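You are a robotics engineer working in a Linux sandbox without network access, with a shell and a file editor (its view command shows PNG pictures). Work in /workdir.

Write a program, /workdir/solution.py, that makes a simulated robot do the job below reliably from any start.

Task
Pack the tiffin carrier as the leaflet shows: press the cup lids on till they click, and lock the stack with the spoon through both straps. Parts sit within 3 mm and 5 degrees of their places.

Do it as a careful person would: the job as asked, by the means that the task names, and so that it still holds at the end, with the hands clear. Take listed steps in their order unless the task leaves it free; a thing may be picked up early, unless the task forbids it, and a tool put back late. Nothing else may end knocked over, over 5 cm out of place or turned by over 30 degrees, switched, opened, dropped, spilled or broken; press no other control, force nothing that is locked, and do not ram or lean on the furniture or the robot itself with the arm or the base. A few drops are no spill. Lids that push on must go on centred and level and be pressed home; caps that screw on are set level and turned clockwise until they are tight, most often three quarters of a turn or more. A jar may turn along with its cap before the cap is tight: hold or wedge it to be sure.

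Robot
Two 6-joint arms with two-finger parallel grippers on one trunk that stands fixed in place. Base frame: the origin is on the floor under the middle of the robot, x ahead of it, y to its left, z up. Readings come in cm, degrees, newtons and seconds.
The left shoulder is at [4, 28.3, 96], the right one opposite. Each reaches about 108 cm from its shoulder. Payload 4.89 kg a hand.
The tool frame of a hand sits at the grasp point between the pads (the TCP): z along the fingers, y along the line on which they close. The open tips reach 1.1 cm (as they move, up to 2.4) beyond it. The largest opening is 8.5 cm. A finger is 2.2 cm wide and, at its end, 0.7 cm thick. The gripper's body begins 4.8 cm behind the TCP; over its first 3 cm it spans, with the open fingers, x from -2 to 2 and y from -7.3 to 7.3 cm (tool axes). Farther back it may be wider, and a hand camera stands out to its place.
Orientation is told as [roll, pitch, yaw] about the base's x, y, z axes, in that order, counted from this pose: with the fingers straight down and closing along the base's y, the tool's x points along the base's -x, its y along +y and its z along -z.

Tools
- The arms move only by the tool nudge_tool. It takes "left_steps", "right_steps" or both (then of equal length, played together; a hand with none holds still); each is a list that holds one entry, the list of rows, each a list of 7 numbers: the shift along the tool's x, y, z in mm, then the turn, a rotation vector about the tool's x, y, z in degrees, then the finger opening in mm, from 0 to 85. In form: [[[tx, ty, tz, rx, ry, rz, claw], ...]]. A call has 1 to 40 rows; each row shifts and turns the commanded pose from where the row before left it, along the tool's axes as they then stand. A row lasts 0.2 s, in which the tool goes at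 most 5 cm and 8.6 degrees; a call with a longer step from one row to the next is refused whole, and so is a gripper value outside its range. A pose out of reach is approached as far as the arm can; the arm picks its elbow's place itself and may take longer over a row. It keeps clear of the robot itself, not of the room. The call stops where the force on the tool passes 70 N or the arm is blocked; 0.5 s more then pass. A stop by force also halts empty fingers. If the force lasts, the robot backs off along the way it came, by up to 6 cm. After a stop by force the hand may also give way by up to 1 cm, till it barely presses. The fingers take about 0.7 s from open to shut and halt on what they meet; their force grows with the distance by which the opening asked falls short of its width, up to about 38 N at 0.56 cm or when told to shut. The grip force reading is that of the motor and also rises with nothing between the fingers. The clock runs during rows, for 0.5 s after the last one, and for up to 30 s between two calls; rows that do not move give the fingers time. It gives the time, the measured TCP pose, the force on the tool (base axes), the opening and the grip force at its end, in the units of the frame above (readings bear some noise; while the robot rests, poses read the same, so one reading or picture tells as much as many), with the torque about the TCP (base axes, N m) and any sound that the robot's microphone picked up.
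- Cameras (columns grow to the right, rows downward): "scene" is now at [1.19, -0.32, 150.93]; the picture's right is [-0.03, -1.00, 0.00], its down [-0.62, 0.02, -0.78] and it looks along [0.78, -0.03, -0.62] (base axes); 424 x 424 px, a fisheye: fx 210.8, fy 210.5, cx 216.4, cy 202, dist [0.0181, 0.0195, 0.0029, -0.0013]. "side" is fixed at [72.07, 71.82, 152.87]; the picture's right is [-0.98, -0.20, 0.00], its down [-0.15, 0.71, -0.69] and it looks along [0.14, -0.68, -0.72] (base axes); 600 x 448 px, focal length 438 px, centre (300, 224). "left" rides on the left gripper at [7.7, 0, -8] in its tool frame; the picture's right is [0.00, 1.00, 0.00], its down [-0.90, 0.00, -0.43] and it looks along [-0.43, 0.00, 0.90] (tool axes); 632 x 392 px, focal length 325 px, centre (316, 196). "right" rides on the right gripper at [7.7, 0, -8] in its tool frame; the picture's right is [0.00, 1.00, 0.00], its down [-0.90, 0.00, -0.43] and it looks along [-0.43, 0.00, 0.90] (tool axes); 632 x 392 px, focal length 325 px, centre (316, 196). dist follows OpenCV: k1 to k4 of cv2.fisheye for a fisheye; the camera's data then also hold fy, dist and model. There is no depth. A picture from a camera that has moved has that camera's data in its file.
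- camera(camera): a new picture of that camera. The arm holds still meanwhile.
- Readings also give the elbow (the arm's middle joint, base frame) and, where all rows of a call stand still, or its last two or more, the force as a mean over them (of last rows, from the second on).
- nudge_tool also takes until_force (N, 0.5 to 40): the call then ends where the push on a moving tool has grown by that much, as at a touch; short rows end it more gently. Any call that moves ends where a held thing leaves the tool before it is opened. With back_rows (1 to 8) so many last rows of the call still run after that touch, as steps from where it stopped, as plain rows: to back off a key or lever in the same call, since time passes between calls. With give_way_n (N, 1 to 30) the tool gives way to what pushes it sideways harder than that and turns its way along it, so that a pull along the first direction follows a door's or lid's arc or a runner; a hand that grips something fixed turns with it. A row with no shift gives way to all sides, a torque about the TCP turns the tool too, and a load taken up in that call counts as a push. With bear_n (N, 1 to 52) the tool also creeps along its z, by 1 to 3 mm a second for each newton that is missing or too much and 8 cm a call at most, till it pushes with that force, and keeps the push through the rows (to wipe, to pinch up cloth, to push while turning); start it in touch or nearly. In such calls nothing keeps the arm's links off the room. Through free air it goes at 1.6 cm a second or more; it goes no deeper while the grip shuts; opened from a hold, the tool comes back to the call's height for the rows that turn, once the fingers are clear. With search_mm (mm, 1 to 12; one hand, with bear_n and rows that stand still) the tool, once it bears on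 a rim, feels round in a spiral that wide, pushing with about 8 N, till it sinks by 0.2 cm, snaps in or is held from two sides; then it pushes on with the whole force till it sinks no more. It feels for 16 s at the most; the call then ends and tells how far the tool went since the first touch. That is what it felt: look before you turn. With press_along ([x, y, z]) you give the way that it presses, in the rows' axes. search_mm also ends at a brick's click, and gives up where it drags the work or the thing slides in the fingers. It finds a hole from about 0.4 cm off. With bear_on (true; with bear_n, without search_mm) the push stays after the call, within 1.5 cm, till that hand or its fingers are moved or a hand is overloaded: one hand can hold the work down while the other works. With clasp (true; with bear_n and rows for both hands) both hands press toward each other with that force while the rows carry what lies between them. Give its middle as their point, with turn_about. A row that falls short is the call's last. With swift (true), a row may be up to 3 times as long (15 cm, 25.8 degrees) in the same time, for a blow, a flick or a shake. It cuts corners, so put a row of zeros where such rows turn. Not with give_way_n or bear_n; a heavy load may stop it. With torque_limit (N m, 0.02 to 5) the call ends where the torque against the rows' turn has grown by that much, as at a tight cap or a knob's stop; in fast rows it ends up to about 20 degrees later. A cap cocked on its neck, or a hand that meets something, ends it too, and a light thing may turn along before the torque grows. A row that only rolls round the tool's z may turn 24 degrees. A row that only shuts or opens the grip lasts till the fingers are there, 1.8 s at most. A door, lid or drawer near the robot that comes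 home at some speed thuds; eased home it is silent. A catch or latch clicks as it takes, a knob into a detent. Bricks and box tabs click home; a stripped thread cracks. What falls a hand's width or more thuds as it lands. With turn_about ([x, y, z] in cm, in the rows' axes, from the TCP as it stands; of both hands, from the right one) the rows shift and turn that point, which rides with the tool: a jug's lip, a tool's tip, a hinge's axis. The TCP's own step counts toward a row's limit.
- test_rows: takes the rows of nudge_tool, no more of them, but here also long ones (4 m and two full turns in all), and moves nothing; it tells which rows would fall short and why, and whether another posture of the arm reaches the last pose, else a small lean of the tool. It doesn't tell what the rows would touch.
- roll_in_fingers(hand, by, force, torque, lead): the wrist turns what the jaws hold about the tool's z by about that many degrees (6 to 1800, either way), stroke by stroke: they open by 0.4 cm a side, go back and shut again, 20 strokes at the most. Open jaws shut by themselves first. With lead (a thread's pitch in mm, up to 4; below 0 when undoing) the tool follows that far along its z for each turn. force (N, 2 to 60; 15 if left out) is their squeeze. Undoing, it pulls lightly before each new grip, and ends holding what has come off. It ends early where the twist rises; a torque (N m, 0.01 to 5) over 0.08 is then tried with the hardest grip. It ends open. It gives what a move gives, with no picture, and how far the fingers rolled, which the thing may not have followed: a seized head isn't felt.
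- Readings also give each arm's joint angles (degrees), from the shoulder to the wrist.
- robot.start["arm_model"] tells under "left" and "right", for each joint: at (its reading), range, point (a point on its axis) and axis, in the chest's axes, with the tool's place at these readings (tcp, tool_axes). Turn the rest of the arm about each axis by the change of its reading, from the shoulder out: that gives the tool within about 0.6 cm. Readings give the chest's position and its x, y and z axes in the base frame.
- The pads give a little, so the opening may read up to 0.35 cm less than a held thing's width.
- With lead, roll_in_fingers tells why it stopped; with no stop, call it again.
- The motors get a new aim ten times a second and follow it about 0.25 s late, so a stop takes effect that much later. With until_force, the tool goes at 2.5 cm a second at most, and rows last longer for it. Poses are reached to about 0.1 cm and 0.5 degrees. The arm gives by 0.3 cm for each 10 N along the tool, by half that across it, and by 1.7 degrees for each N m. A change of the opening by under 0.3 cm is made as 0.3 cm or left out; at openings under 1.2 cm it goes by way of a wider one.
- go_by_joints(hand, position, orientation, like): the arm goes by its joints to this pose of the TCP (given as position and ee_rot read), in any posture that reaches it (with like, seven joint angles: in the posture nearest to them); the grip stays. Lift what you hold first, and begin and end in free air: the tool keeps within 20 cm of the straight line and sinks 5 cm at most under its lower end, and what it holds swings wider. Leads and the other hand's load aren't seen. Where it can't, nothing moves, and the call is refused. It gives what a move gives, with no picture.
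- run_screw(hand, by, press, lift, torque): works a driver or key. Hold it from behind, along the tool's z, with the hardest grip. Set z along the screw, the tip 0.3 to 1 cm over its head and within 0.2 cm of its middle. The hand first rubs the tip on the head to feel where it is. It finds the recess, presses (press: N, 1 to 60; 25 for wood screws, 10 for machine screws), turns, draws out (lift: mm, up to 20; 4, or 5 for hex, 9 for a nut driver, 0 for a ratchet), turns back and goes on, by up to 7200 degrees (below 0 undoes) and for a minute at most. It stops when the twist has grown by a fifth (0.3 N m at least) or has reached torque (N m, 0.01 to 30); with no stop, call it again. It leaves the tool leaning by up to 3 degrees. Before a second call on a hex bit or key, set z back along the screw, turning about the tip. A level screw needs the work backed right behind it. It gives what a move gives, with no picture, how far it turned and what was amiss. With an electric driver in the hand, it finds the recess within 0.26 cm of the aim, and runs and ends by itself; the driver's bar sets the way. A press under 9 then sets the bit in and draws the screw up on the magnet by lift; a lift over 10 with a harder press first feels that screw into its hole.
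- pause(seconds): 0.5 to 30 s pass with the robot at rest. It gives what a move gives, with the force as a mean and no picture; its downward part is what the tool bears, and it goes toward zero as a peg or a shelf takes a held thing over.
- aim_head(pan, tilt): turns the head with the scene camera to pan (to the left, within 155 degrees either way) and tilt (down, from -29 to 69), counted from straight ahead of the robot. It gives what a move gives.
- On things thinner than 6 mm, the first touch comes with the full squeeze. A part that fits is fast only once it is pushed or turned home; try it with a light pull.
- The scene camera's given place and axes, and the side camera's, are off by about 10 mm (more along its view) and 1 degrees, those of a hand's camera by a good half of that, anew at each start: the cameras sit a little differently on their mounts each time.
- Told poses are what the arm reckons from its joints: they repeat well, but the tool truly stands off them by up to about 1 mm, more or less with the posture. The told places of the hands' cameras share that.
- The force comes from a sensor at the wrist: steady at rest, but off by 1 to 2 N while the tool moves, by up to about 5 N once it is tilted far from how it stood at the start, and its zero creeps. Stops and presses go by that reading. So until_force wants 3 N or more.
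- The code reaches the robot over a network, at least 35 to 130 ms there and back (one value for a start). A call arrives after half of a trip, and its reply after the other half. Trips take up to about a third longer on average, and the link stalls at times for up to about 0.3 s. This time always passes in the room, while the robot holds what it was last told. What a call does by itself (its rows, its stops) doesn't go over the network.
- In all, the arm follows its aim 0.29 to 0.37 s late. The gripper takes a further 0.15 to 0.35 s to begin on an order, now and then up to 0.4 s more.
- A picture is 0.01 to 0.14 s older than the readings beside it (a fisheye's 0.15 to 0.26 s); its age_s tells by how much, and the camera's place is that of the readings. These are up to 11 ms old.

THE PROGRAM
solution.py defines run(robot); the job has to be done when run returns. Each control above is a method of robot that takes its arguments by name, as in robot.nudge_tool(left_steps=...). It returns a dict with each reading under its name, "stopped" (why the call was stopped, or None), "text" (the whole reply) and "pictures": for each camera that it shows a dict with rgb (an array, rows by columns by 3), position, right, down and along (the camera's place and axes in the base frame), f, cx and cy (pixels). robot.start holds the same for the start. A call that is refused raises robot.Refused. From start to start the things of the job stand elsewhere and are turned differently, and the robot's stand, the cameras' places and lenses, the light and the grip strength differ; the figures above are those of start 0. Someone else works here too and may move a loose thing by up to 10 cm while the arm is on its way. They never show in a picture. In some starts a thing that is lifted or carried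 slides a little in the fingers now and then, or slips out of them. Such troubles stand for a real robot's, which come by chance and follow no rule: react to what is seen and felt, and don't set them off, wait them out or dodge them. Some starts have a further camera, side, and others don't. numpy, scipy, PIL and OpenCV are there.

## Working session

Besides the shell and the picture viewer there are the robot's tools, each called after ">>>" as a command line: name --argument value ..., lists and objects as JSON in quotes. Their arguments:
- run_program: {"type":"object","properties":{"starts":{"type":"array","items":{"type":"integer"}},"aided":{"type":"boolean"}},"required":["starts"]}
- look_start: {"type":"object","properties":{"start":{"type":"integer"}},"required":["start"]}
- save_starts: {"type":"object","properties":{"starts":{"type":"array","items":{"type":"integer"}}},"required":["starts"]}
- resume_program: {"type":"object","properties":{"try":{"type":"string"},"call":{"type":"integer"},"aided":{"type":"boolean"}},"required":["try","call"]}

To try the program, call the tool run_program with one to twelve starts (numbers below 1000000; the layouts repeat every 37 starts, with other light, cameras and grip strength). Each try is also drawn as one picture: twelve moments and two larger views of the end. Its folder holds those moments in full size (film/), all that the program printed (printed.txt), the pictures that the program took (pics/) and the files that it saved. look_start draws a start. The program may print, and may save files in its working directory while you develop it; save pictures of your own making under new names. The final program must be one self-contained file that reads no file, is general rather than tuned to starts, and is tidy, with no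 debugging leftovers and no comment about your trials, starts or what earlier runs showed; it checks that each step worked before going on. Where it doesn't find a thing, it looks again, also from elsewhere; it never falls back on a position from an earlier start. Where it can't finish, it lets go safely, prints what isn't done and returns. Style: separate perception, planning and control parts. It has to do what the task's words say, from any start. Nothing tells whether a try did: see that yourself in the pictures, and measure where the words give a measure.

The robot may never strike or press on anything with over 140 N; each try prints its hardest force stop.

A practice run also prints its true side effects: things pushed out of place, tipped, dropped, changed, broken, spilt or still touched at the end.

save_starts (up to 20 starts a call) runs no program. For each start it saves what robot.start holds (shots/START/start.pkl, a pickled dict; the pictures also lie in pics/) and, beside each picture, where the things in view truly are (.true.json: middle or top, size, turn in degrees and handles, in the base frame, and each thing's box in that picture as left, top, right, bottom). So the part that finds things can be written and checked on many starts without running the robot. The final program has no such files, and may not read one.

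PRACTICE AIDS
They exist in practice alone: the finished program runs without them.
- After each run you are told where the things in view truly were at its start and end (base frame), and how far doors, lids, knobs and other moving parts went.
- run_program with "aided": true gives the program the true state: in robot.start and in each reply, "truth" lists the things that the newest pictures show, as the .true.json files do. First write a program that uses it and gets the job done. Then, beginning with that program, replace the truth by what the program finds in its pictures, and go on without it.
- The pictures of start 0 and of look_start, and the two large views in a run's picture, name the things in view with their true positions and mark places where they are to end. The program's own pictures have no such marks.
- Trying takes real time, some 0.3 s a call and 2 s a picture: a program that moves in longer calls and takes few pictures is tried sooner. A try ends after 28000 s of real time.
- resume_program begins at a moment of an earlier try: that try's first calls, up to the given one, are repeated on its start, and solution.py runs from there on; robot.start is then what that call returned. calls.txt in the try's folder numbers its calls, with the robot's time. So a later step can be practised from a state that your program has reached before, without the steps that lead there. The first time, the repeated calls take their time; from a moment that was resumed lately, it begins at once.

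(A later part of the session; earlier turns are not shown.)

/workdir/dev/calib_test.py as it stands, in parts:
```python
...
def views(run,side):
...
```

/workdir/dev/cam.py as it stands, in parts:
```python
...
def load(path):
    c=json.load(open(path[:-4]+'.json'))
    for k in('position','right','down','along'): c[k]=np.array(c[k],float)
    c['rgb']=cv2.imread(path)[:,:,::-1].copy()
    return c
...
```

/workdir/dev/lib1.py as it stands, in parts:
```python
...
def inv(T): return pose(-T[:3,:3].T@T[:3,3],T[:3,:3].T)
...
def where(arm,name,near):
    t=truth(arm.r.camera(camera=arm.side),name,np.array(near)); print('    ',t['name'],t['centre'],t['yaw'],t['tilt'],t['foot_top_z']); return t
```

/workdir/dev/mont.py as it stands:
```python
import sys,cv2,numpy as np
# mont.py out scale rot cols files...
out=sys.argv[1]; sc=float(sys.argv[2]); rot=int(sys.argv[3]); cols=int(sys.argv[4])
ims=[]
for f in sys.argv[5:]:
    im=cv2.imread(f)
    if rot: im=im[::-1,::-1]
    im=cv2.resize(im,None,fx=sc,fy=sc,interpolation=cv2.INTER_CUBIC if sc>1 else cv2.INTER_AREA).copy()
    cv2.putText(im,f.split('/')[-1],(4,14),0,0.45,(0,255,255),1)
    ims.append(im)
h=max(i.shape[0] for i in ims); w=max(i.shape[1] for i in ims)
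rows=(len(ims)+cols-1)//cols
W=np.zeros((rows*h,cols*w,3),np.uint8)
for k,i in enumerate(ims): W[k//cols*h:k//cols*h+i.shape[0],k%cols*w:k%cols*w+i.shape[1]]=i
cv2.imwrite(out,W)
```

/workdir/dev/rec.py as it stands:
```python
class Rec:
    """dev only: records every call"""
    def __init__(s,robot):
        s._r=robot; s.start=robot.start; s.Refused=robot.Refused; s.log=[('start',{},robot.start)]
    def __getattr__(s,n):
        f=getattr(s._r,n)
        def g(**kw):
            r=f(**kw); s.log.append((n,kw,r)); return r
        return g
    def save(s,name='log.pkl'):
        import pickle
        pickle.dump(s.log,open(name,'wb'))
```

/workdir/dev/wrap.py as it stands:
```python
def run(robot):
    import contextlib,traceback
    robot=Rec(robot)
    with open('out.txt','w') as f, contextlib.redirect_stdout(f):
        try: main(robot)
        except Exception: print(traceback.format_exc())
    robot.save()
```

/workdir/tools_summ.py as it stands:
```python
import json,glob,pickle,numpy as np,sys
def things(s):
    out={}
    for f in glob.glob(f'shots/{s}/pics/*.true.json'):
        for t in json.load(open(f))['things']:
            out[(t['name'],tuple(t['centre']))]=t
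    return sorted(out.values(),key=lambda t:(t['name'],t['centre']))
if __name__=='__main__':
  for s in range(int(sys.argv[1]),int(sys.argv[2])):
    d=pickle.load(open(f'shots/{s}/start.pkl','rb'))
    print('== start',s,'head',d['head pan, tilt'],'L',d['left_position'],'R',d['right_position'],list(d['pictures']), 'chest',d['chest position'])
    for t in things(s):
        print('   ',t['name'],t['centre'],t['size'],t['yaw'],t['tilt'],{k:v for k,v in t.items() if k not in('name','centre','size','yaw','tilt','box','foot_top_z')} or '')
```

View /workdir/pics/m1.png

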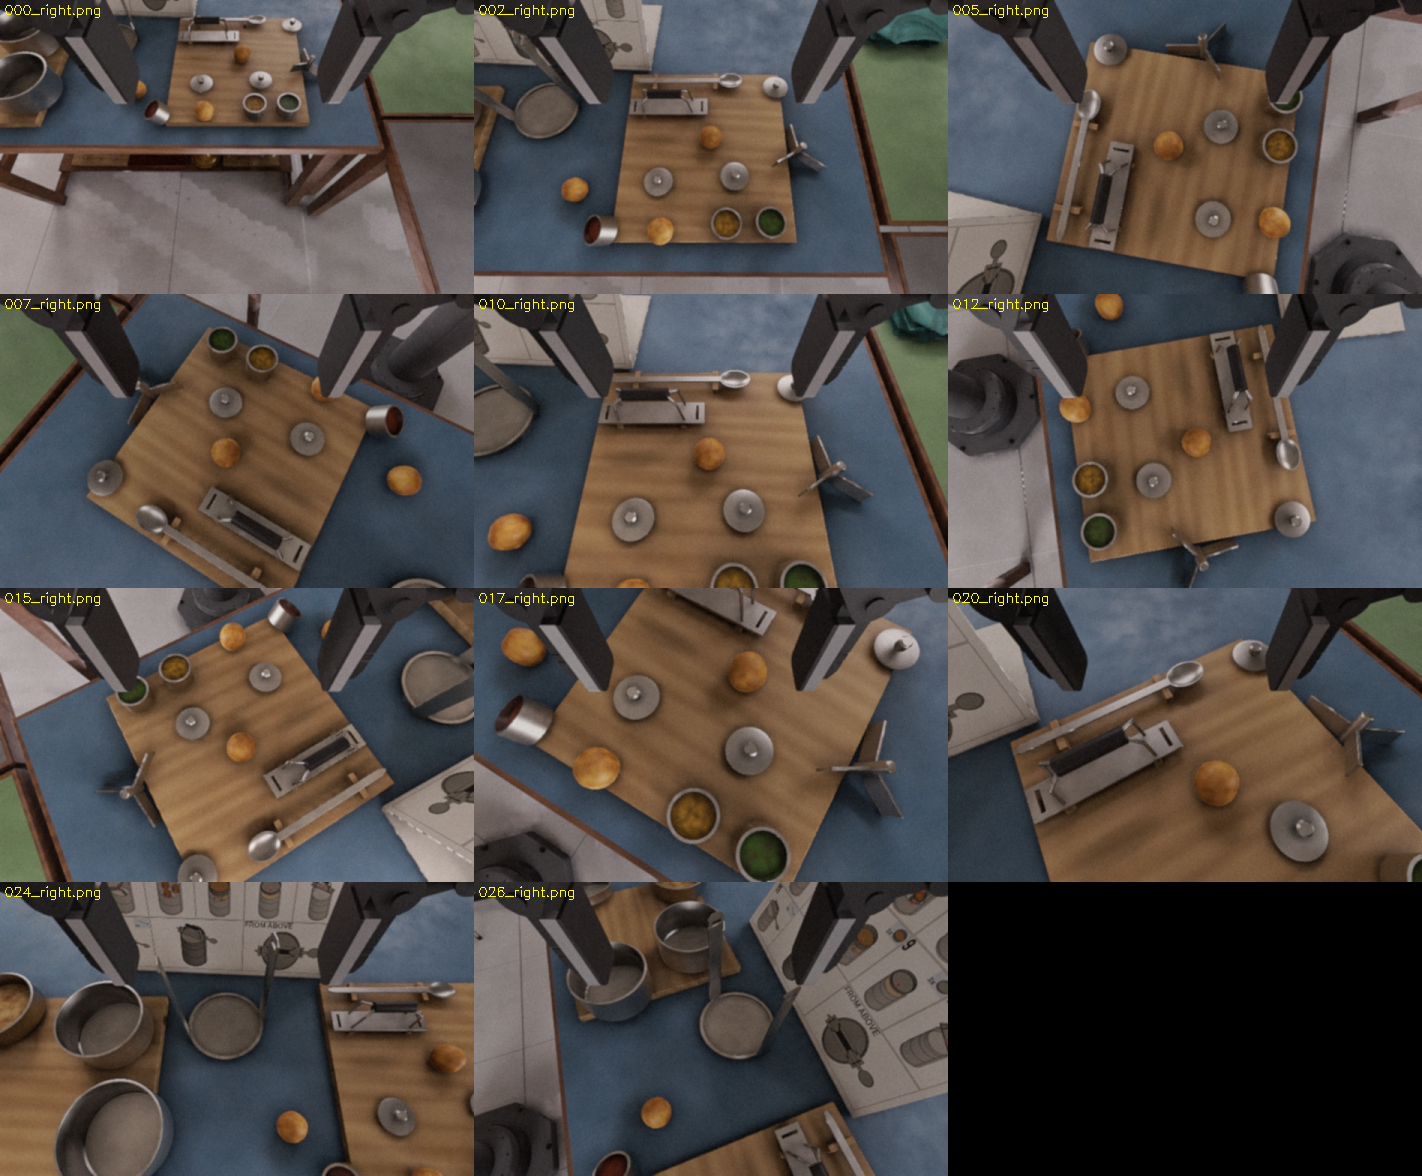

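```bash
cd /workdir; cat > src/p1_geometry.py <<'EOF'
"""Pack the tiffin carrier as its leaflet shows and lock it with the spoon.

The file has six parts: geometry, models of the things and of the robot, perception, planning,
control, and the job that ties them together. Lengths are in cm, angles in degrees, forces in
newtons. A pose is a 4 x 4 matrix.
"""
import itertools
from dataclasses import dataclass, field

import cv2
import numpy as np
from scipy.spatial.transform import Rotation

# ======================================================================================
# Geometry
# ======================================================================================

X, Y, UP = np.eye(3)
FINGERS_DOWN = np.diag([-1.0, 1.0, -1.0])


def norm(v):
    return np.linalg.norm(v, axis=-1)


def unit(v):
    v = np.asarray(v, float)
    return v / (norm(v)[..., None] + 1e-12)


def heading(angle):
    """Level unit vector(s) at this angle from x."""
    a = np.radians(angle)
    return np.stack([np.cos(a), np.sin(a), np.zeros_like(a)], -1)


def bearing(v):
    return np.degrees(np.arctan2(v[1], v[0]))


def wrapped(angle, period=360):
    return (angle + period / 2) % period - period / 2


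def angle_between(a, b):
    return np.degrees(np.arccos(np.clip(unit(a) @ unit(b), -1, 1)))


def rotation(vector):
    return Rotation.from_rotvec(vector, degrees=True).as_matrix()


def rotation_vector(matrix):
    return Rotation.from_matrix(matrix).as_rotvec(degrees=True)


def pose(position=(0, 0, 0), axes=np.eye(3)):
    T = np.eye(4)
    T[:3, :3], T[:3, 3] = axes, position
    return T


def turned(axis, angle):
    return pose(axes=rotation(unit(axis) * angle))


def level_pose(position, yaw=0.0):
    return pose(position) @ turned(UP, yaw)


def inverse(T):
    return pose(-T[:3, :3].T @ T[:3, 3], T[:3, :3].T)


def shifted(T, offset):
    return pose(T[:3, 3] + offset, T[:3, :3])


def apply(T, points):
    return np.asarray(points, float) @ T[:3, :3].T + T[:3, 3]


def place_of(T):
    return T[:3, 3]


def yaw_of(T):
    return bearing(T[:3, 0])


def tilt_of(T):
    return angle_between(T[:3, 2], UP)


def aligned(T, axis):
    """T, turned about its origin by the least that brings its z onto the axis."""
    swing = unit(np.cross(T[:3, 2], axis)) * angle_between(T[:3, 2], axis)
    return pose(place_of(T), rotation(swing) @ T[:3, :3])


def between(A, B, share):
    swing = rotation_vector(A[:3, :3].T @ B[:3, :3])
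    position = (1 - share) * place_of(A) + share * place_of(B)
    return pose(position, A[:3, :3] @ rotation(share * swing))


def grid(*axes):
    return np.stack(np.meshgrid(*axes, indexing="ij"), -1)
EOF
cat > dev/t_boards.py <<'EOF'
import sys,pickle,time; sys.path.insert(0,'.')
exec(open('src/p1_geometry.py').read())
from tools_summ import things
BOARD=31.; BOARD_SPACING=61.; NOMINAL_BOARD_TOP=75.6
def colours_at(picture, points):
    q = (points - picture["position"]) @ np.array([picture[k] for k in ("right", "down", "along")]).T
    radius = np.hypot(q[..., 0], q[..., 1]) + 1e-9
    if "dist" in picture:
        angle = np.arctan2(radius, q[..., 2])
        scale = angle * (1 + sum(k * angle ** (2 * i + 2) for i, k in enumerate(picture["dist"]))) / radius
    else:
        scale = 1 / np.maximum(q[..., 2], 1e-3)
    u = picture["cx"] + picture["f"] * scale * q[..., 0] - 0.5
    v = picture["cy"] + picture.get("fy", picture["f"]) * scale * q[..., 1] - 0.5
    rows, columns = picture["rgb"].shape[:2]
    seen = (q[..., 2] > 0) & (u >= 0) & (u < columns - 1) & (v >= 0) & (v < rows - 1)
    return cv2.remap(np.float32(picture["rgb"]), np.float32(u), np.float32(v), cv2.INTER_LINEAR), seen
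def warmth_at(pictures, points):
    total, count = 0.0, 0.0
    for picture in pictures:
        rgb, seen = colours_at(picture, points)
        total += seen * np.clip(2 * np.log((rgb[..., 0] + 8) / (rgb[..., 2] + 8)), -1, 1)
        count += seen
    return np.float32(total / np.maximum(count, 1))
def best_match(pictures, poses, span, pattern):
    best=(-9,None)
    half=(np.array(pattern.shape)-1)//2
    cells=grid(np.arange(-span-half[0],span+half[0]+1),np.arange(-span-half[1],span+half[1]+1),[0])[:,:,0]
    for T in poses:
        sc=cv2.matchTemplate(warmth_at(pictures,apply(T,cells)),np.float32(pattern),cv2.TM_CCORR)/np.abs(pattern).sum()
        i,j=np.unravel_index(sc.argmax(),sc.shape)
        if sc[i,j]>best[0]: best=(sc[i,j],T@pose([i-span,j-span,0]))
    return best
def find_boards(pictures):
    u,v=np.moveaxis(abs(grid(np.arange(-19,20),np.arange(-54,55))),-1,0)
    pair=np.where((u<=BOARD/2)&(abs(v-BOARD_SPACING/2)<=BOARD/2),1.,-1.)
    s,T=best_match(pictures,[level_pose([0,0,NOMINAL_BOARD_TOP],y)@pose([80,0,0]) for y in range(-90,91,3)],45,pair)
    u,v=np.moveaxis(abs(grid(np.arange(-19,20),np.arange(-19,20))),-1,0)
    one=np.where(np.maximum(u,v)<=BOARD/2,.6,-1.)
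    B=[best_match(pictures,[T@level_pose([0,k*BOARD_SPACING/2,0],y) for y in range(-12,13)],7,one) for k in(-1,1)]
    return s,T,B
if __name__=='__main__':
  np.set_printoptions(precision=1,suppress=True)
  for s in range(37):
    d=pickle.load(open(f'shots/{s}/start.pkl','rb'))
    P=[p for k,p in d['pictures'].items() if k!='side']
    sp=[t for t in things(s) if t['name']=='locking spoon'][0]
    S=level_pose(sp['centre'],sp['yaw']+90)
    t=time.time(); sc,T,B=find_boards(P)
    print(s,round(sc,2),place_of(T)[:2],round(yaw_of(T)),'|',*[f"{b:.2f} {place_of(inverse(S)@U)[:2]} {yaw_of(inverse(S)@U):.0f} |" for b,U in B],round(time.time()-t,1))
EOF
python dev/t_boards.py
```

```text
0 0.37 [90. -4.] 0 | 0.38 [-15.3  -3.5] 1 | 0.30 [-13.3  56.5] -4 | 0.4
1 0.38 [ 60.8 -50.9] -45 | 0.42 [-14.1  -4.5] 0 | 0.30 [-15.1  55.5] -4 | 0.4
2 0.47 [83.  2.] 0 | 0.48 [-15.3  -3.5] 0 | 0.39 [-15.3  56.5] 0 | 0.4
3 0.44 [78. -4.] 0 | 0.46 [-14.2  -4. ] 2 | 0.39 [-15.2  56. ] -2 | 0.4
4 0.44 [78. -4.] 0 | 0.44 [-16.3  -3.6] -1 | 0.45 [-14.4  52.4] -1 | 0.4
5 0.43 [78. -2.] 0 | 0.42 [-14.2  -4.1] 0 | 0.38 [-15.2  58.9] 0 | 0.4
6 0.28 [77. -2.] 0 | 0.33 [-15.3  -2.6] 0 | 0.18 [-14.2  55.4] 1 | 0.4
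7 0.49 [78. -3.] 0 | 0.49 [-14.3  -3.6] 0 | 0.41 [-16.3  57.3] 3 | 0.5
8 0.49 [79. -4.] 0 | 0.43 [-14.3  -3.6] -1 | 0.48 [-14.3  56.4] -1 | 0.4
9 0.39 [83. -2.] 0 | 0.40 [-14.3  -2.7] 0 | 0.40 [-13.3  52.3] -1 | 0.5
10 0.41 [79. -3.] 0 | 0.48 [-14.4  -2.5] 3 | 0.33 [-15.3  56.5] 0 | 0.4
11 0.49 [78. -4.] 0 | 0.56 [-15.3  -4.5] 0 | 0.37 [-15.2  55.5] 3 | 0.5
12 0.42 [83. -6.] 0 | 0.49 [-13.9  -2.9] -0 | 0.40 [-14.  55.] -1 | 0.4
13 0.49 [78. -3.] 0 | 0.52 [-14.5  -3.1] -1 | 0.42 [-15.6  59.9] 3 | 0.5
14 0.38 [ 82. -14.] 0 | 0.40 [-16.8  -3.4] -1 | 0.33 [-16.9  57.5] -1 | 0.4
15 0.45 [79.  0.] 0 | 0.45 [-14.   -3.8] 1 | 0.42 [-13.9  57.3] -1 | 0.5
16 0.46 [79. -5.] 0 | 0.50 [-13.9  -3.4] 0 | 0.45 [-14.   53.6] -2 | 0.4
17 0.41 [79. -3.] 0 | 0.39 [-14.1  -3.2] 1 | 0.41 [-14.1  58.8] 1 | 0.5
18 0.43 [ 78. -13.] 0 | 0.43 [-16.3  -2.6] -1 | 0.42 [-14.3  56.4] 1 | 0.5
19 0.43 [77.9 -4.1] -3 | 0.44 [-15.6  -2.6] 2 | 0.38 [-19.8  57.3] 2 | 0.5
20 0.44 [78. -8.] 0 | 0.44 [-15.3  -4.6] 0 | 0.42 [-14.3  58.4] 2 | 0.4
21 0.45 [78. -7.] 0 | 0.49 [-15.3  -3.6] 0 | 0.38 [-14.3  59.4] -2 | 0.4
22 0.39 [83. -9.] 0 | 0.42 [-15.3  -3.6] 0 | 0.36 [-15.3  52.4] 0 | 0.4
23 0.45 [78. -8.] 0 | 0.52 [-15.2  -3.4] -0 | 0.38 [-15.2  58.6] -1 | 0.4
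24 0.35 [87. -8.] 0 | 0.40 [-15.3  -2.6] -1 | 0.32 [-16.3  55.4] 0 | 0.4
25 0.47 [83. -9.] 0 | 0.55 [-15.3  -4.6] 0 | 0.34 [-15.3  55.4] 0 | 0.4
26 0.44 [83.1  0.6] -3 | 0.41 [-15.4  -4. ] 3 | 0.38 [-16.4  57. ] -0 | 0.4
27 0.45 [83.  1.] 0 | 0.48 [-14.4  -3.3] 0 | 0.34 [-13.3  56.8] 6 | 0.4
28 0.39 [ 83. -12.] 0 | 0.35 [-15.   -1.8] 2 | 0.40 [-11.8  61. ] -12 | 0.4
29 0.42 [83.  2.] 0 | 0.45 [-15.3  -3.5] 1 | 0.37 [-15.3  56.5] -1 | 0.4
30 0.51 [82.  3.] 0 | 0.49 [-15.4  -2.7] 1 | 0.52 [-12.4  55.2] -5 | 0.4
31 0.41 [84.  3.] 0 | 0.45 [-14.3  -4.3] -1 | 0.36 [-14.4  55.7] -3 | 0.4
32 0.44 [ 78.6 -10.1] -3 | 0.47 [-14.4  -3.6] -0 | 0.42 [-16.4  54.4] 1 | 0.4
33 0.4 [83.  1.] 0 | 0.48 [-15.3  -2.5] 0 | 0.33 [-15.4  54.5] -2 | 0.4
34 0.45 [79. -2.] 0 | 0.53 [-13.9  -3.3] 1 | 0.36 [-11.6  53.6] 2 | 0.4
35 0.39 [ 78. -12.] 0 | 0.36 [-14.9  -4.8] 1 | 0.39 [-13.7  53.2] 3 | 0.4
36 0.45 [ 83. -14.] 0 | 0.53 [-15.3  -3.6] 0 | 0.32 [-13.3  56.1] -9 | 0.4
```

```bash
cd /workdir; cat > /tmp/a.py <<'EOF'
import sys; sys.path.insert(0,'dev')
from calib_test import *
np.set_printoptions(precision=4,suppress=True,linewidth=200)
for run in ('runs/008_start0','runs/008_start22'):
  for side in('right','left'):
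    V,_=views(run,side)
    D=np.array([inv(v['T'])@v['C'] for v in V])
    print(D[:,:3,3].mean(0),D[:,:3,3].std(0),D[:,:3,2].mean(0),D[:,:3,2].std(0),V[0]['f'])
log=pickle.load(open('runs/008_start0/log.pkl','rb'))
p=log[2][2]['pictures']['right']; print({k:v for k,v in p.items() if k!='rgb'})
print({k:v for k,v in log[1][2].items() if k not in('pictures','truth','text')})
print(log[1][2]['pictures'].keys() if 'pictures' in log[1][2] else None)
import glob
print(set(pickle.load(open(f,'rb'))['pictures'][s]['f'] for f in glob.glob('shots/*/start.pkl') for s in('left','right')))
V,_=views('runs/008_start6','right'); a=np.mean([v['rgb'] for v in V],0)
V,_=views('runs/008_start22','left'); b=np.mean([v['rgb'] for v in V],0)
im=np.vstack([a[250:],b[250:]]); im=(np.clip(im/150,0,1)**.6*255).astype(np.uint8)[:,:,::-1]
cv2.imwrite('pics/m1.png',cv2.resize(im,None,fx=2,fy=2,interpolation=cv2.INTER_CUBIC))
log=pickle.load(open('runs/011_start6/log.pkl','rb'))
for n,kw,r in log:
    if r.get('stopped'): print(r['stopped']); 
EOF
python /tmp/a.py | cut -c1-900 | head -24
```

```text
[ 7.6921 -0.0173 -7.9474] [0.0377 0.036  0.0286] [-0.4303  0.0002  0.9027] [0.0005 0.0007 0.0002] 325.3
[ 7.7315 -0.0173 -7.9964] [0.082  0.0701 0.0283] [-0.4305  0.0001  0.9026] [0.0005 0.0006 0.0002] 325.3
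[ 7.6695 -0.0036 -7.9699] [0.0225 0.0205 0.0156] [-0.43   -0.0003  0.9028] [0.0012 0.0009 0.0006] 325.3
[ 7.7098 -0.0237 -7.9918] [0.056  0.0551 0.0171] [-0.4308 -0.0005  0.9024] [0.0008 0.0014 0.0004] 325.3
{'position': array([ 73.62, -34.44, 117.79]), 'right': array([-0.0025,  1.    , -0.0011]), 'down': array([0.94  , 0.0027, 0.341 ]), 'along': array([ 0.341 , -0.0002, -0.94  ]), 'f': 325.3, 'cx': 316.0, 'cy': 196.0, 'age_s': 0.047}
{'stopped': None, 'time_s': 2.4, 'left_position': [59.81, 20.7, 110.91], 'left_ee_rot': [0.0, 0.0, 0.1], 'left_wrist_force': [-0.5, 0.6, 0.0], 'left_torque': [-0.08, -0.06, -0.01], 'left_gripper_width': 8.52, 'left_grip_force': 0.1, 'left_joint angles': [8.2, 9.7, 0.0, 84.3, 94.0, 90.0, 8.3], 'left_elbow': [13.01, 40.3, 137.89], 'right_position': [80.53, -34.4, 109.08], 'right_ee_rot': [0.0, 5.6, 0.1], 'right_wrist_force': [0.2, -0.6, -0.5], 'right_torque': [0.06, 0.0, 0.0], 'right_gripper_width': 8.52, 'right_grip_force': 0.0, 'right_joint angles': [-4.3, 40.0, 0.0, 41.8, 76.3, 90.5, -4.4], 'right_elbow': [33.3, -43.4, 128.59], "right joints allow a turn about the tool's z of": [180.0, -170.0], 'chest position': [0.01, -0.02, 95.98], 'chest axes': [[1.0, 0.0001, 0.0], [-0.0001, 1.0, 0.0001], [0.0, -0.0001, 1.0]], 'head pan, tilt': [-1.9, 38.4]}
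dict_keys([])
{325.3}
stopped in row 14 (right hand): the force on the tool changed by as much as was asked; the commanded pose now lies on the row's line, as far along as the tool got
stopped in row 14 (right hand): the force on the tool changed by as much as was asked; the commanded pose now lies on the row's line, as far along as the tool got
stopped in row 1 (right hand): the force on the tool changed by as much as was asked; the commanded pose now lies on the row's line, as far along as the tool got
```

View /workdir/pics/m1.png

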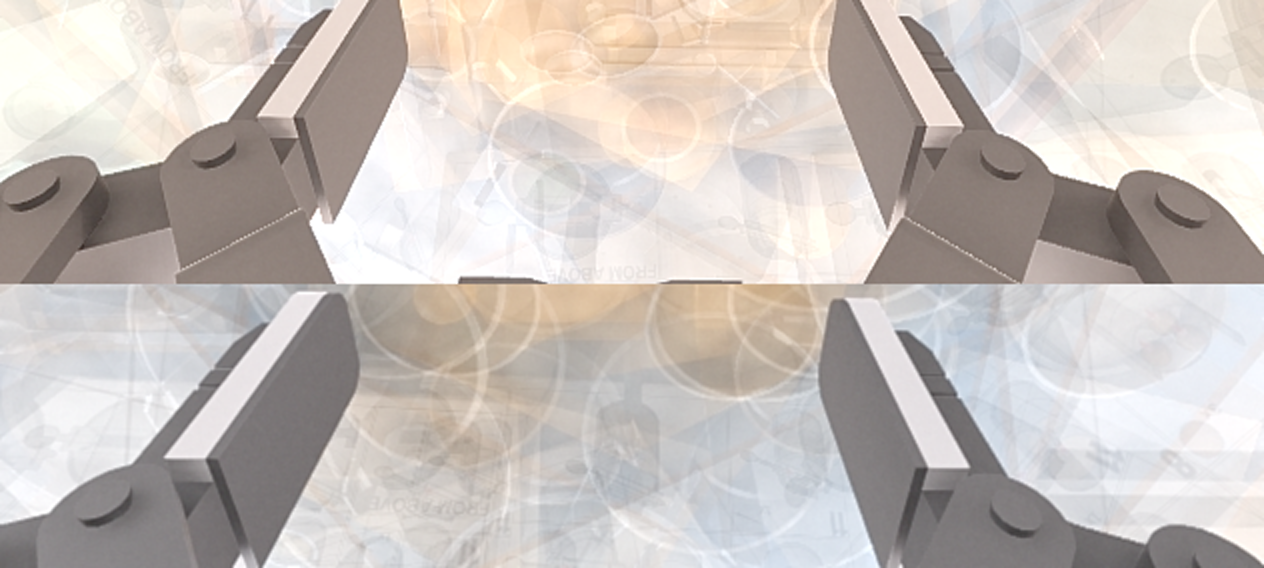

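```bash
cd /workdir; cat > dev/survey.py <<'EOF'
BOARD=31.; BOARD_SPACING=61.; NOMINAL_BOARD_TOP=75.6
ARM_BASE = {"left": np.array([6.0, 42.0, 96.0]), "right": np.array([6.0, -42.0, 96.0])}
MOUNT = pose([7.7, 0, -8], np.array([[0, 1, 0], [-0.9027, 0, -0.4303], [-0.4303, 0, 0.9027]]).T)
def posture(side, T):
    sign = 1 if side == "right" else -1
    wrist = place_of(T) - 24.2 * T[:3, 2] - ARM_BASE[side]
    swing = bearing(wrist) - sign * np.degrees(np.arcsin(min(1, 13.4 / norm(wrist[:2]))))
    across = heading(swing + 90)
    link = unit(np.cross(T[:3, 2], across))
    forearm_end = wrist - 10 * link - sign * 13.4 * across
    roll = np.degrees(np.arctan2(T[:3, 1] @ link, -T[:3, 0] @ link))
    return norm(forearm_end), roll
def view_pose(side, target, distance, yaw):
    outward = bearing(target - ARM_BASE[side])
    T = pose(axes=rotation(UP * yaw) @ FINGERS_DOWN)
    T = shifted(T, -apply(T @ MOUNT, [0, 0, distance]))
    for swing in range(0, 60, 3):
        S = pose(target) @ turned(heading(outward - 90), swing) @ T
        if posture(side, S)[0] < 79: return S
    return S
class Arm:
    def __init__(s,robot,side): s.r=robot; s.side=side; s.take(robot.start)
    def take(s,r): s.last=r; s.pose=pose(r[s.side+'_position'],Rotation.from_euler('xyz',r[s.side+'_ee_rot'],degrees=True).as_matrix()@FINGERS_DOWN)
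    def rows(s,A,B):
        spin=posture(s.side,B)[1]-posture(s.side,A)[1]
        rest=B@turned(UP,-spin)
        n=int(np.ceil(max(norm(place_of(B)-place_of(A))/4.8,(abs(spin)+norm(rotation_vector(A[:3,:3].T@rest[:3,:3])))/8.3,1)))
        P=[between(A,rest,i/n)@turned(UP,spin*i/n) for i in range(n+1)]
        D=[inverse(a)@b for a,b in zip(P,P[1:])]
        return [[*map(float,place_of(d)*10),*map(float,rotation_vector(d[:3,:3])),85.] for d in D]
    def move(s,B):
        rows=s.rows(s.pose,B)
        for i in range(0,len(rows),40): s.take(s.r.nudge_tool(**{s.side+'_steps':[rows[i:i+40]]}))
        e=norm(place_of(B)-place_of(s.pose))
        if e>.6 or s.last['stopped']: print('SHORT',s.side,np.round(place_of(B)),e,posture(s.side,B),s.last[s.side+'_joint angles'],s.last['text'][:300])
def main(robot):
    t0=time.time()
    _,T,B=find_boards([p for k,p in robot.start['pictures'].items() if k!='side'])
    arms={k:Arm(robot,k) for k in ARM_BASE}
    park={'left':pose([42,40,108],FINGERS_DOWN),'right':pose([42,-40,108],FINGERS_DOWN)}
    arms['left'].move(park['left'])
    for _,board in B:
        c=place_of(board); side=min(ARM_BASE,key=lambda k:norm(c-ARM_BASE[k])); a=arms[side]
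        if side=='left': arms['right'].move(park['right'])
        k=1 if side=='right' else -1
        for target,rolls in((c,(-150,-90,-30,30,90,150)),(place_of(T),(70,-30))):
            out=bearing(target-ARM_BASE[side])-k*10
            for roll in rolls:
                a.move(view_pose(side,target,37,out+k*roll)); robot.camera(camera=side)
    print(time.time()-t0)
EOF
python - <<'EOF'
s=open('/workdir/dev/t_boards.py').read()
s=s[s.index('def colours_at'):s.index("if __name__")]
open('/workdir/dev/boards_part.py','w').write('import time\n'+s)
EOF
cat src/p1_geometry.py dev/boards_part.py dev/survey.py dev/rec.py dev/wrap.py > solution.py
```

```text
(no output)
```

>>> run_program --starts '[0,1,22]' --aided true

```text
start 0: the program ran to its end; ended at 56 s after 34 calls; force stops 0; side effects: none; picture: runs/017_start0/film.png
truly, at the start (base frame, cm): tiffin frame middle [86.4, -4.1, 83.2], turned 8.0 degrees; deep tiffin tin middle [80.3, 12.1, 78.6], turned -97.0 degrees; tiffin cover middle [81.2, 34.8, 76.6], turned -106.0 degrees; flatbread tin middle [98.2, 36.1, 77.4], turned -106.0 degrees; relish cup middle [76.0, -21.5, 77.1], turned 90.0 degrees; tiffin divider middle [94.4, -46.2, 77.4], turned 101.0 degrees; fried dumpling middle [90.9, -21.0, 77.4], turned 90.0 degrees; relish cup middle [76.0, -29.3, 77.1], turned 90.0 degrees; deep tiffin tin middle [97.1, 16.7, 78.6], turned 88.0 degrees; fried dumpling middle [87.6, -28.4, 77.4], turned -155.0 degrees; tiffin handle middle [97.5, -26.5, 79.1], turned -90.0 degrees; relish cup middle [76.0, -37.1, 77.1], turned 90.0 degrees; fried dumpling middle [90.9, -34.6, 77.4], turned 170.0 degrees; locking spoon middle [103.3, -30.0, 76.7], turned -90.0 degrees;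 relish cup lid middle [83.7, -21.5, 76.7], turned 90.0 degrees; relish cup lid middle [80.6, -46.3, 76.7], turned -54.0 degrees
truly, at the end (base frame, cm): tiffin frame middle [86.4, -4.1, 83.2], turned 8.0 degrees; deep tiffin tin middle [80.3, 12.1, 78.6], turned -97.0 degrees; tiffin cover middle [81.2, 34.8, 76.6], turned -106.0 degrees; flatbread tin middle [98.2, 36.1, 77.4], turned -106.0 degrees; relish cup middle [76.0, -21.5, 77.1], turned 90.0 degrees; tiffin divider middle [94.4, -46.2, 77.4], turned 101.0 degrees; fried dumpling middle [90.9, -21.0, 77.4], turned 90.0 degrees; relish cup middle [76.0, -29.3, 77.1], turned 90.0 degrees; deep tiffin tin middle [97.1, 16.7, 78.6], turned 88.0 degrees; fried dumpling middle [87.6, -28.4, 77.4], turned -155.0 degrees; tiffin handle middle [97.5, -26.5, 79.1], turned -90.0 degrees; relish cup middle [76.0, -37.1, 77.1], turned 90.0 degrees; fried dumpling middle [90.9, -34.6, 77.4], turned 170.0 degrees; locking spoon middle [103.3, -30.0, 76.7], turned -90.0 degrees; relish cup lid middle [83.7, -21.5, 76.7], turned 90.0 degrees; relish cup lid middle [80.6, -46.3, 76.7], turned -54.0 degrees

start 1: the program ran to its end; ended at 57 s after 33 calls; force stops 0; side effects: none; picture: runs/017_start1/film.png
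truly, at the start (base frame, cm): tiffin frame middle [65.8, -54.6, 83.2], turned 169.0 degrees; deep tiffin tin middle [66.8, -28.7, 78.6], turned 26.0 degrees; tiffin cover middle [83.6, -18.0, 76.6], turned 40.0 degrees; flatbread tin middle [97.4, -27.7, 77.4], turned -8.0 degrees; relish cup middle [31.3, -80.8, 77.1], turned -134.0 degrees; tiffin divider middle [36.8, -87.8, 77.4], turned -126.0 degrees; fried dumpling middle [50.6, -63.4, 77.4], turned 45.0 degrees; relish cup middle [34.1, -58.9, 77.1], turned 45.0 degrees; deep tiffin tin middle [81.8, -40.0, 78.6], turned 40.0 degrees; fried dumpling middle [45.8, -68.3, 77.4], turned 85.0 degrees; tiffin handle middle [51.4, -72.0, 79.1], turned -135.0 degrees; relish cup middle [25.7, -75.4, 77.1], turned -65.0 degrees; fried dumpling middle [28.9, -65.1, 77.4], turned -151.0 degrees; locking spoon middle [53.1, -78.5, 76.7], turned -135.0 degrees; relish cup lid middle [45.1, -58.7, 76.7], turned 45.0 degrees; relish cup lid middle [39.6, -64.3, 76.7], turned 45.0 degrees
truly, at the end (base frame, cm): tiffin frame middle [65.8, -54.6, 83.2], turned 169.0 degrees; deep tiffin tin middle [66.8, -28.7, 78.6], turned 26.0 degrees; tiffin cover middle [83.6, -18.0, 76.6], turned 40.0 degrees; flatbread tin middle [97.4, -27.7, 77.4], turned -8.0 degrees; relish cup middle [31.3, -80.8, 77.1], turned -134.0 degrees; tiffin divider middle [36.8, -87.8, 77.4], turned -126.0 degrees; fried dumpling middle [50.6, -63.4, 77.4], turned 45.0 degrees; relish cup middle [34.1, -58.9, 77.1], turned 45.0 degrees; deep tiffin tin middle [81.8, -40.0, 78.6], turned 40.0 degrees; fried dumpling middle [45.8, -68.3, 77.4], turned 85.0 degrees; tiffin handle middle [51.4, -72.0, 79.1], turned -135.0 degrees; relish cup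 middle [25.7, -75.4, 77.1], turned -65.0 degrees; fried dumpling middle [28.9, -65.1, 77.4], turned -151.0 degrees; locking spoon middle [53.1, -78.5, 76.7], turned -135.0 degrees; relish cup lid middle [45.1, -58.7, 76.7], turned 45.0 degrees; relish cup lid middle [39.6, -64.3, 76.7], turned 45.0 degrees

start 22: the program ran to its end; ended at 57 s after 34 calls; force stops 0; side effects: none; picture: runs/017_start22/film.png
truly, at the start (base frame, cm): tiffin frame middle [92.9, -6.7, 83.2], turned 105.0 degrees; deep tiffin tin middle [75.6, 5.9, 78.6], turned -108.0 degrees; tiffin cover middle [73.4, 34.4, 76.4], turned 109.0 degrees; flatbread tin middle [94.2, 30.0, 77.4], turned -111.0 degrees; relish cup middle [71.2, -49.0, 77.1], turned -179.0 degrees; tiffin divider middle [82.9, -56.3, 76.5], turned 154.0 degrees; fried dumpling middle [76.6, -16.2, 75.9], turned -6.0 degrees; relish cup middle [70.0, -21.9, 76.4], turned 28.0 degrees; deep tiffin tin middle [90.7, 10.9, 78.6], turned 91.0 degrees; fried dumpling middle [69.9, -31.8, 77.4], turned -174.0 degrees; tiffin handle middle [92.5, -31.5, 79.1], turned -90.0 degrees; relish cup middle [71.0, -42.1, 77.1], turned 90.0 degrees; fried dumpling middle [85.9, -39.6, 77.4], turned 170.0 degrees; locking spoon middle [98.3, -34.9, 76.7], turned -90.0 degrees; relish cup lid middle [97.2, -52.5, 76.7], turned -139.0 degrees; relish cup lid middle [78.0, -30.6, 76.7], turned -60.0 degrees
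truly, at the end (base frame, cm): tiffin frame middle [92.9, -6.7, 83.2], turned 105.0 degrees; deep tiffin tin middle [75.6, 5.9, 78.6], turned -108.0 degrees; tiffin cover middle [73.4, 34.4, 76.4], turned 109.0 degrees; flatbread tin middle [94.2, 30.0, 77.4], turned -111.0 degrees; relish cup middle [71.2, -49.0, 77.1], turned -179.0 degrees; tiffin divider middle [82.9, -56.3, 76.5], turned 154.0 degrees; fried dumpling middle [76.6, -16.2, 75.9], turned -6.0 degrees; relish cup middle [70.0, -21.9, 76.4], turned 28.0 degrees; deep tiffin tin middle [90.7, 10.9, 78.6], turned 91.0 degrees; fried dumpling middle [69.9, -31.8, 77.4], turned -174.0 degrees; tiffin handle middle [92.5, -31.5, 79.1], turned -90.0 degrees; relish cup middle [71.0, -42.1, 77.1], turned 90.0 degrees; fried dumpling middle [85.9, -39.6, 77.4], turned 170.0 degrees; locking spoon middle [98.3, -34.9, 76.7], turned -90.0 degrees; relish cup lid middle [97.2, -52.5, 76.7], turned -139.0 degrees; relish cup lid middle [78.0, -30.6, 76.7], turned -60.0 degrees
```

```bash
cd /workdir; for r in runs/017*; do echo $r; cat $r/out.txt | cut -c1-500; done; du -sh runs; df -h . | tail -1
```

```text
runs/017_start0
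42.1919379234314
runs/017_start1
42.38800024986267
runs/017_start22
42.965022802352905
518M	runs
/dev/vda        252G  2.1G   80G   3% /
```

```bash
cd /workdir; python dev/mont.py pics/m1.png 0.6 0 4 $(ls runs/017_start1/pics/*.png | grep -v 000_ | head -16)
```

```text
(no output)
```

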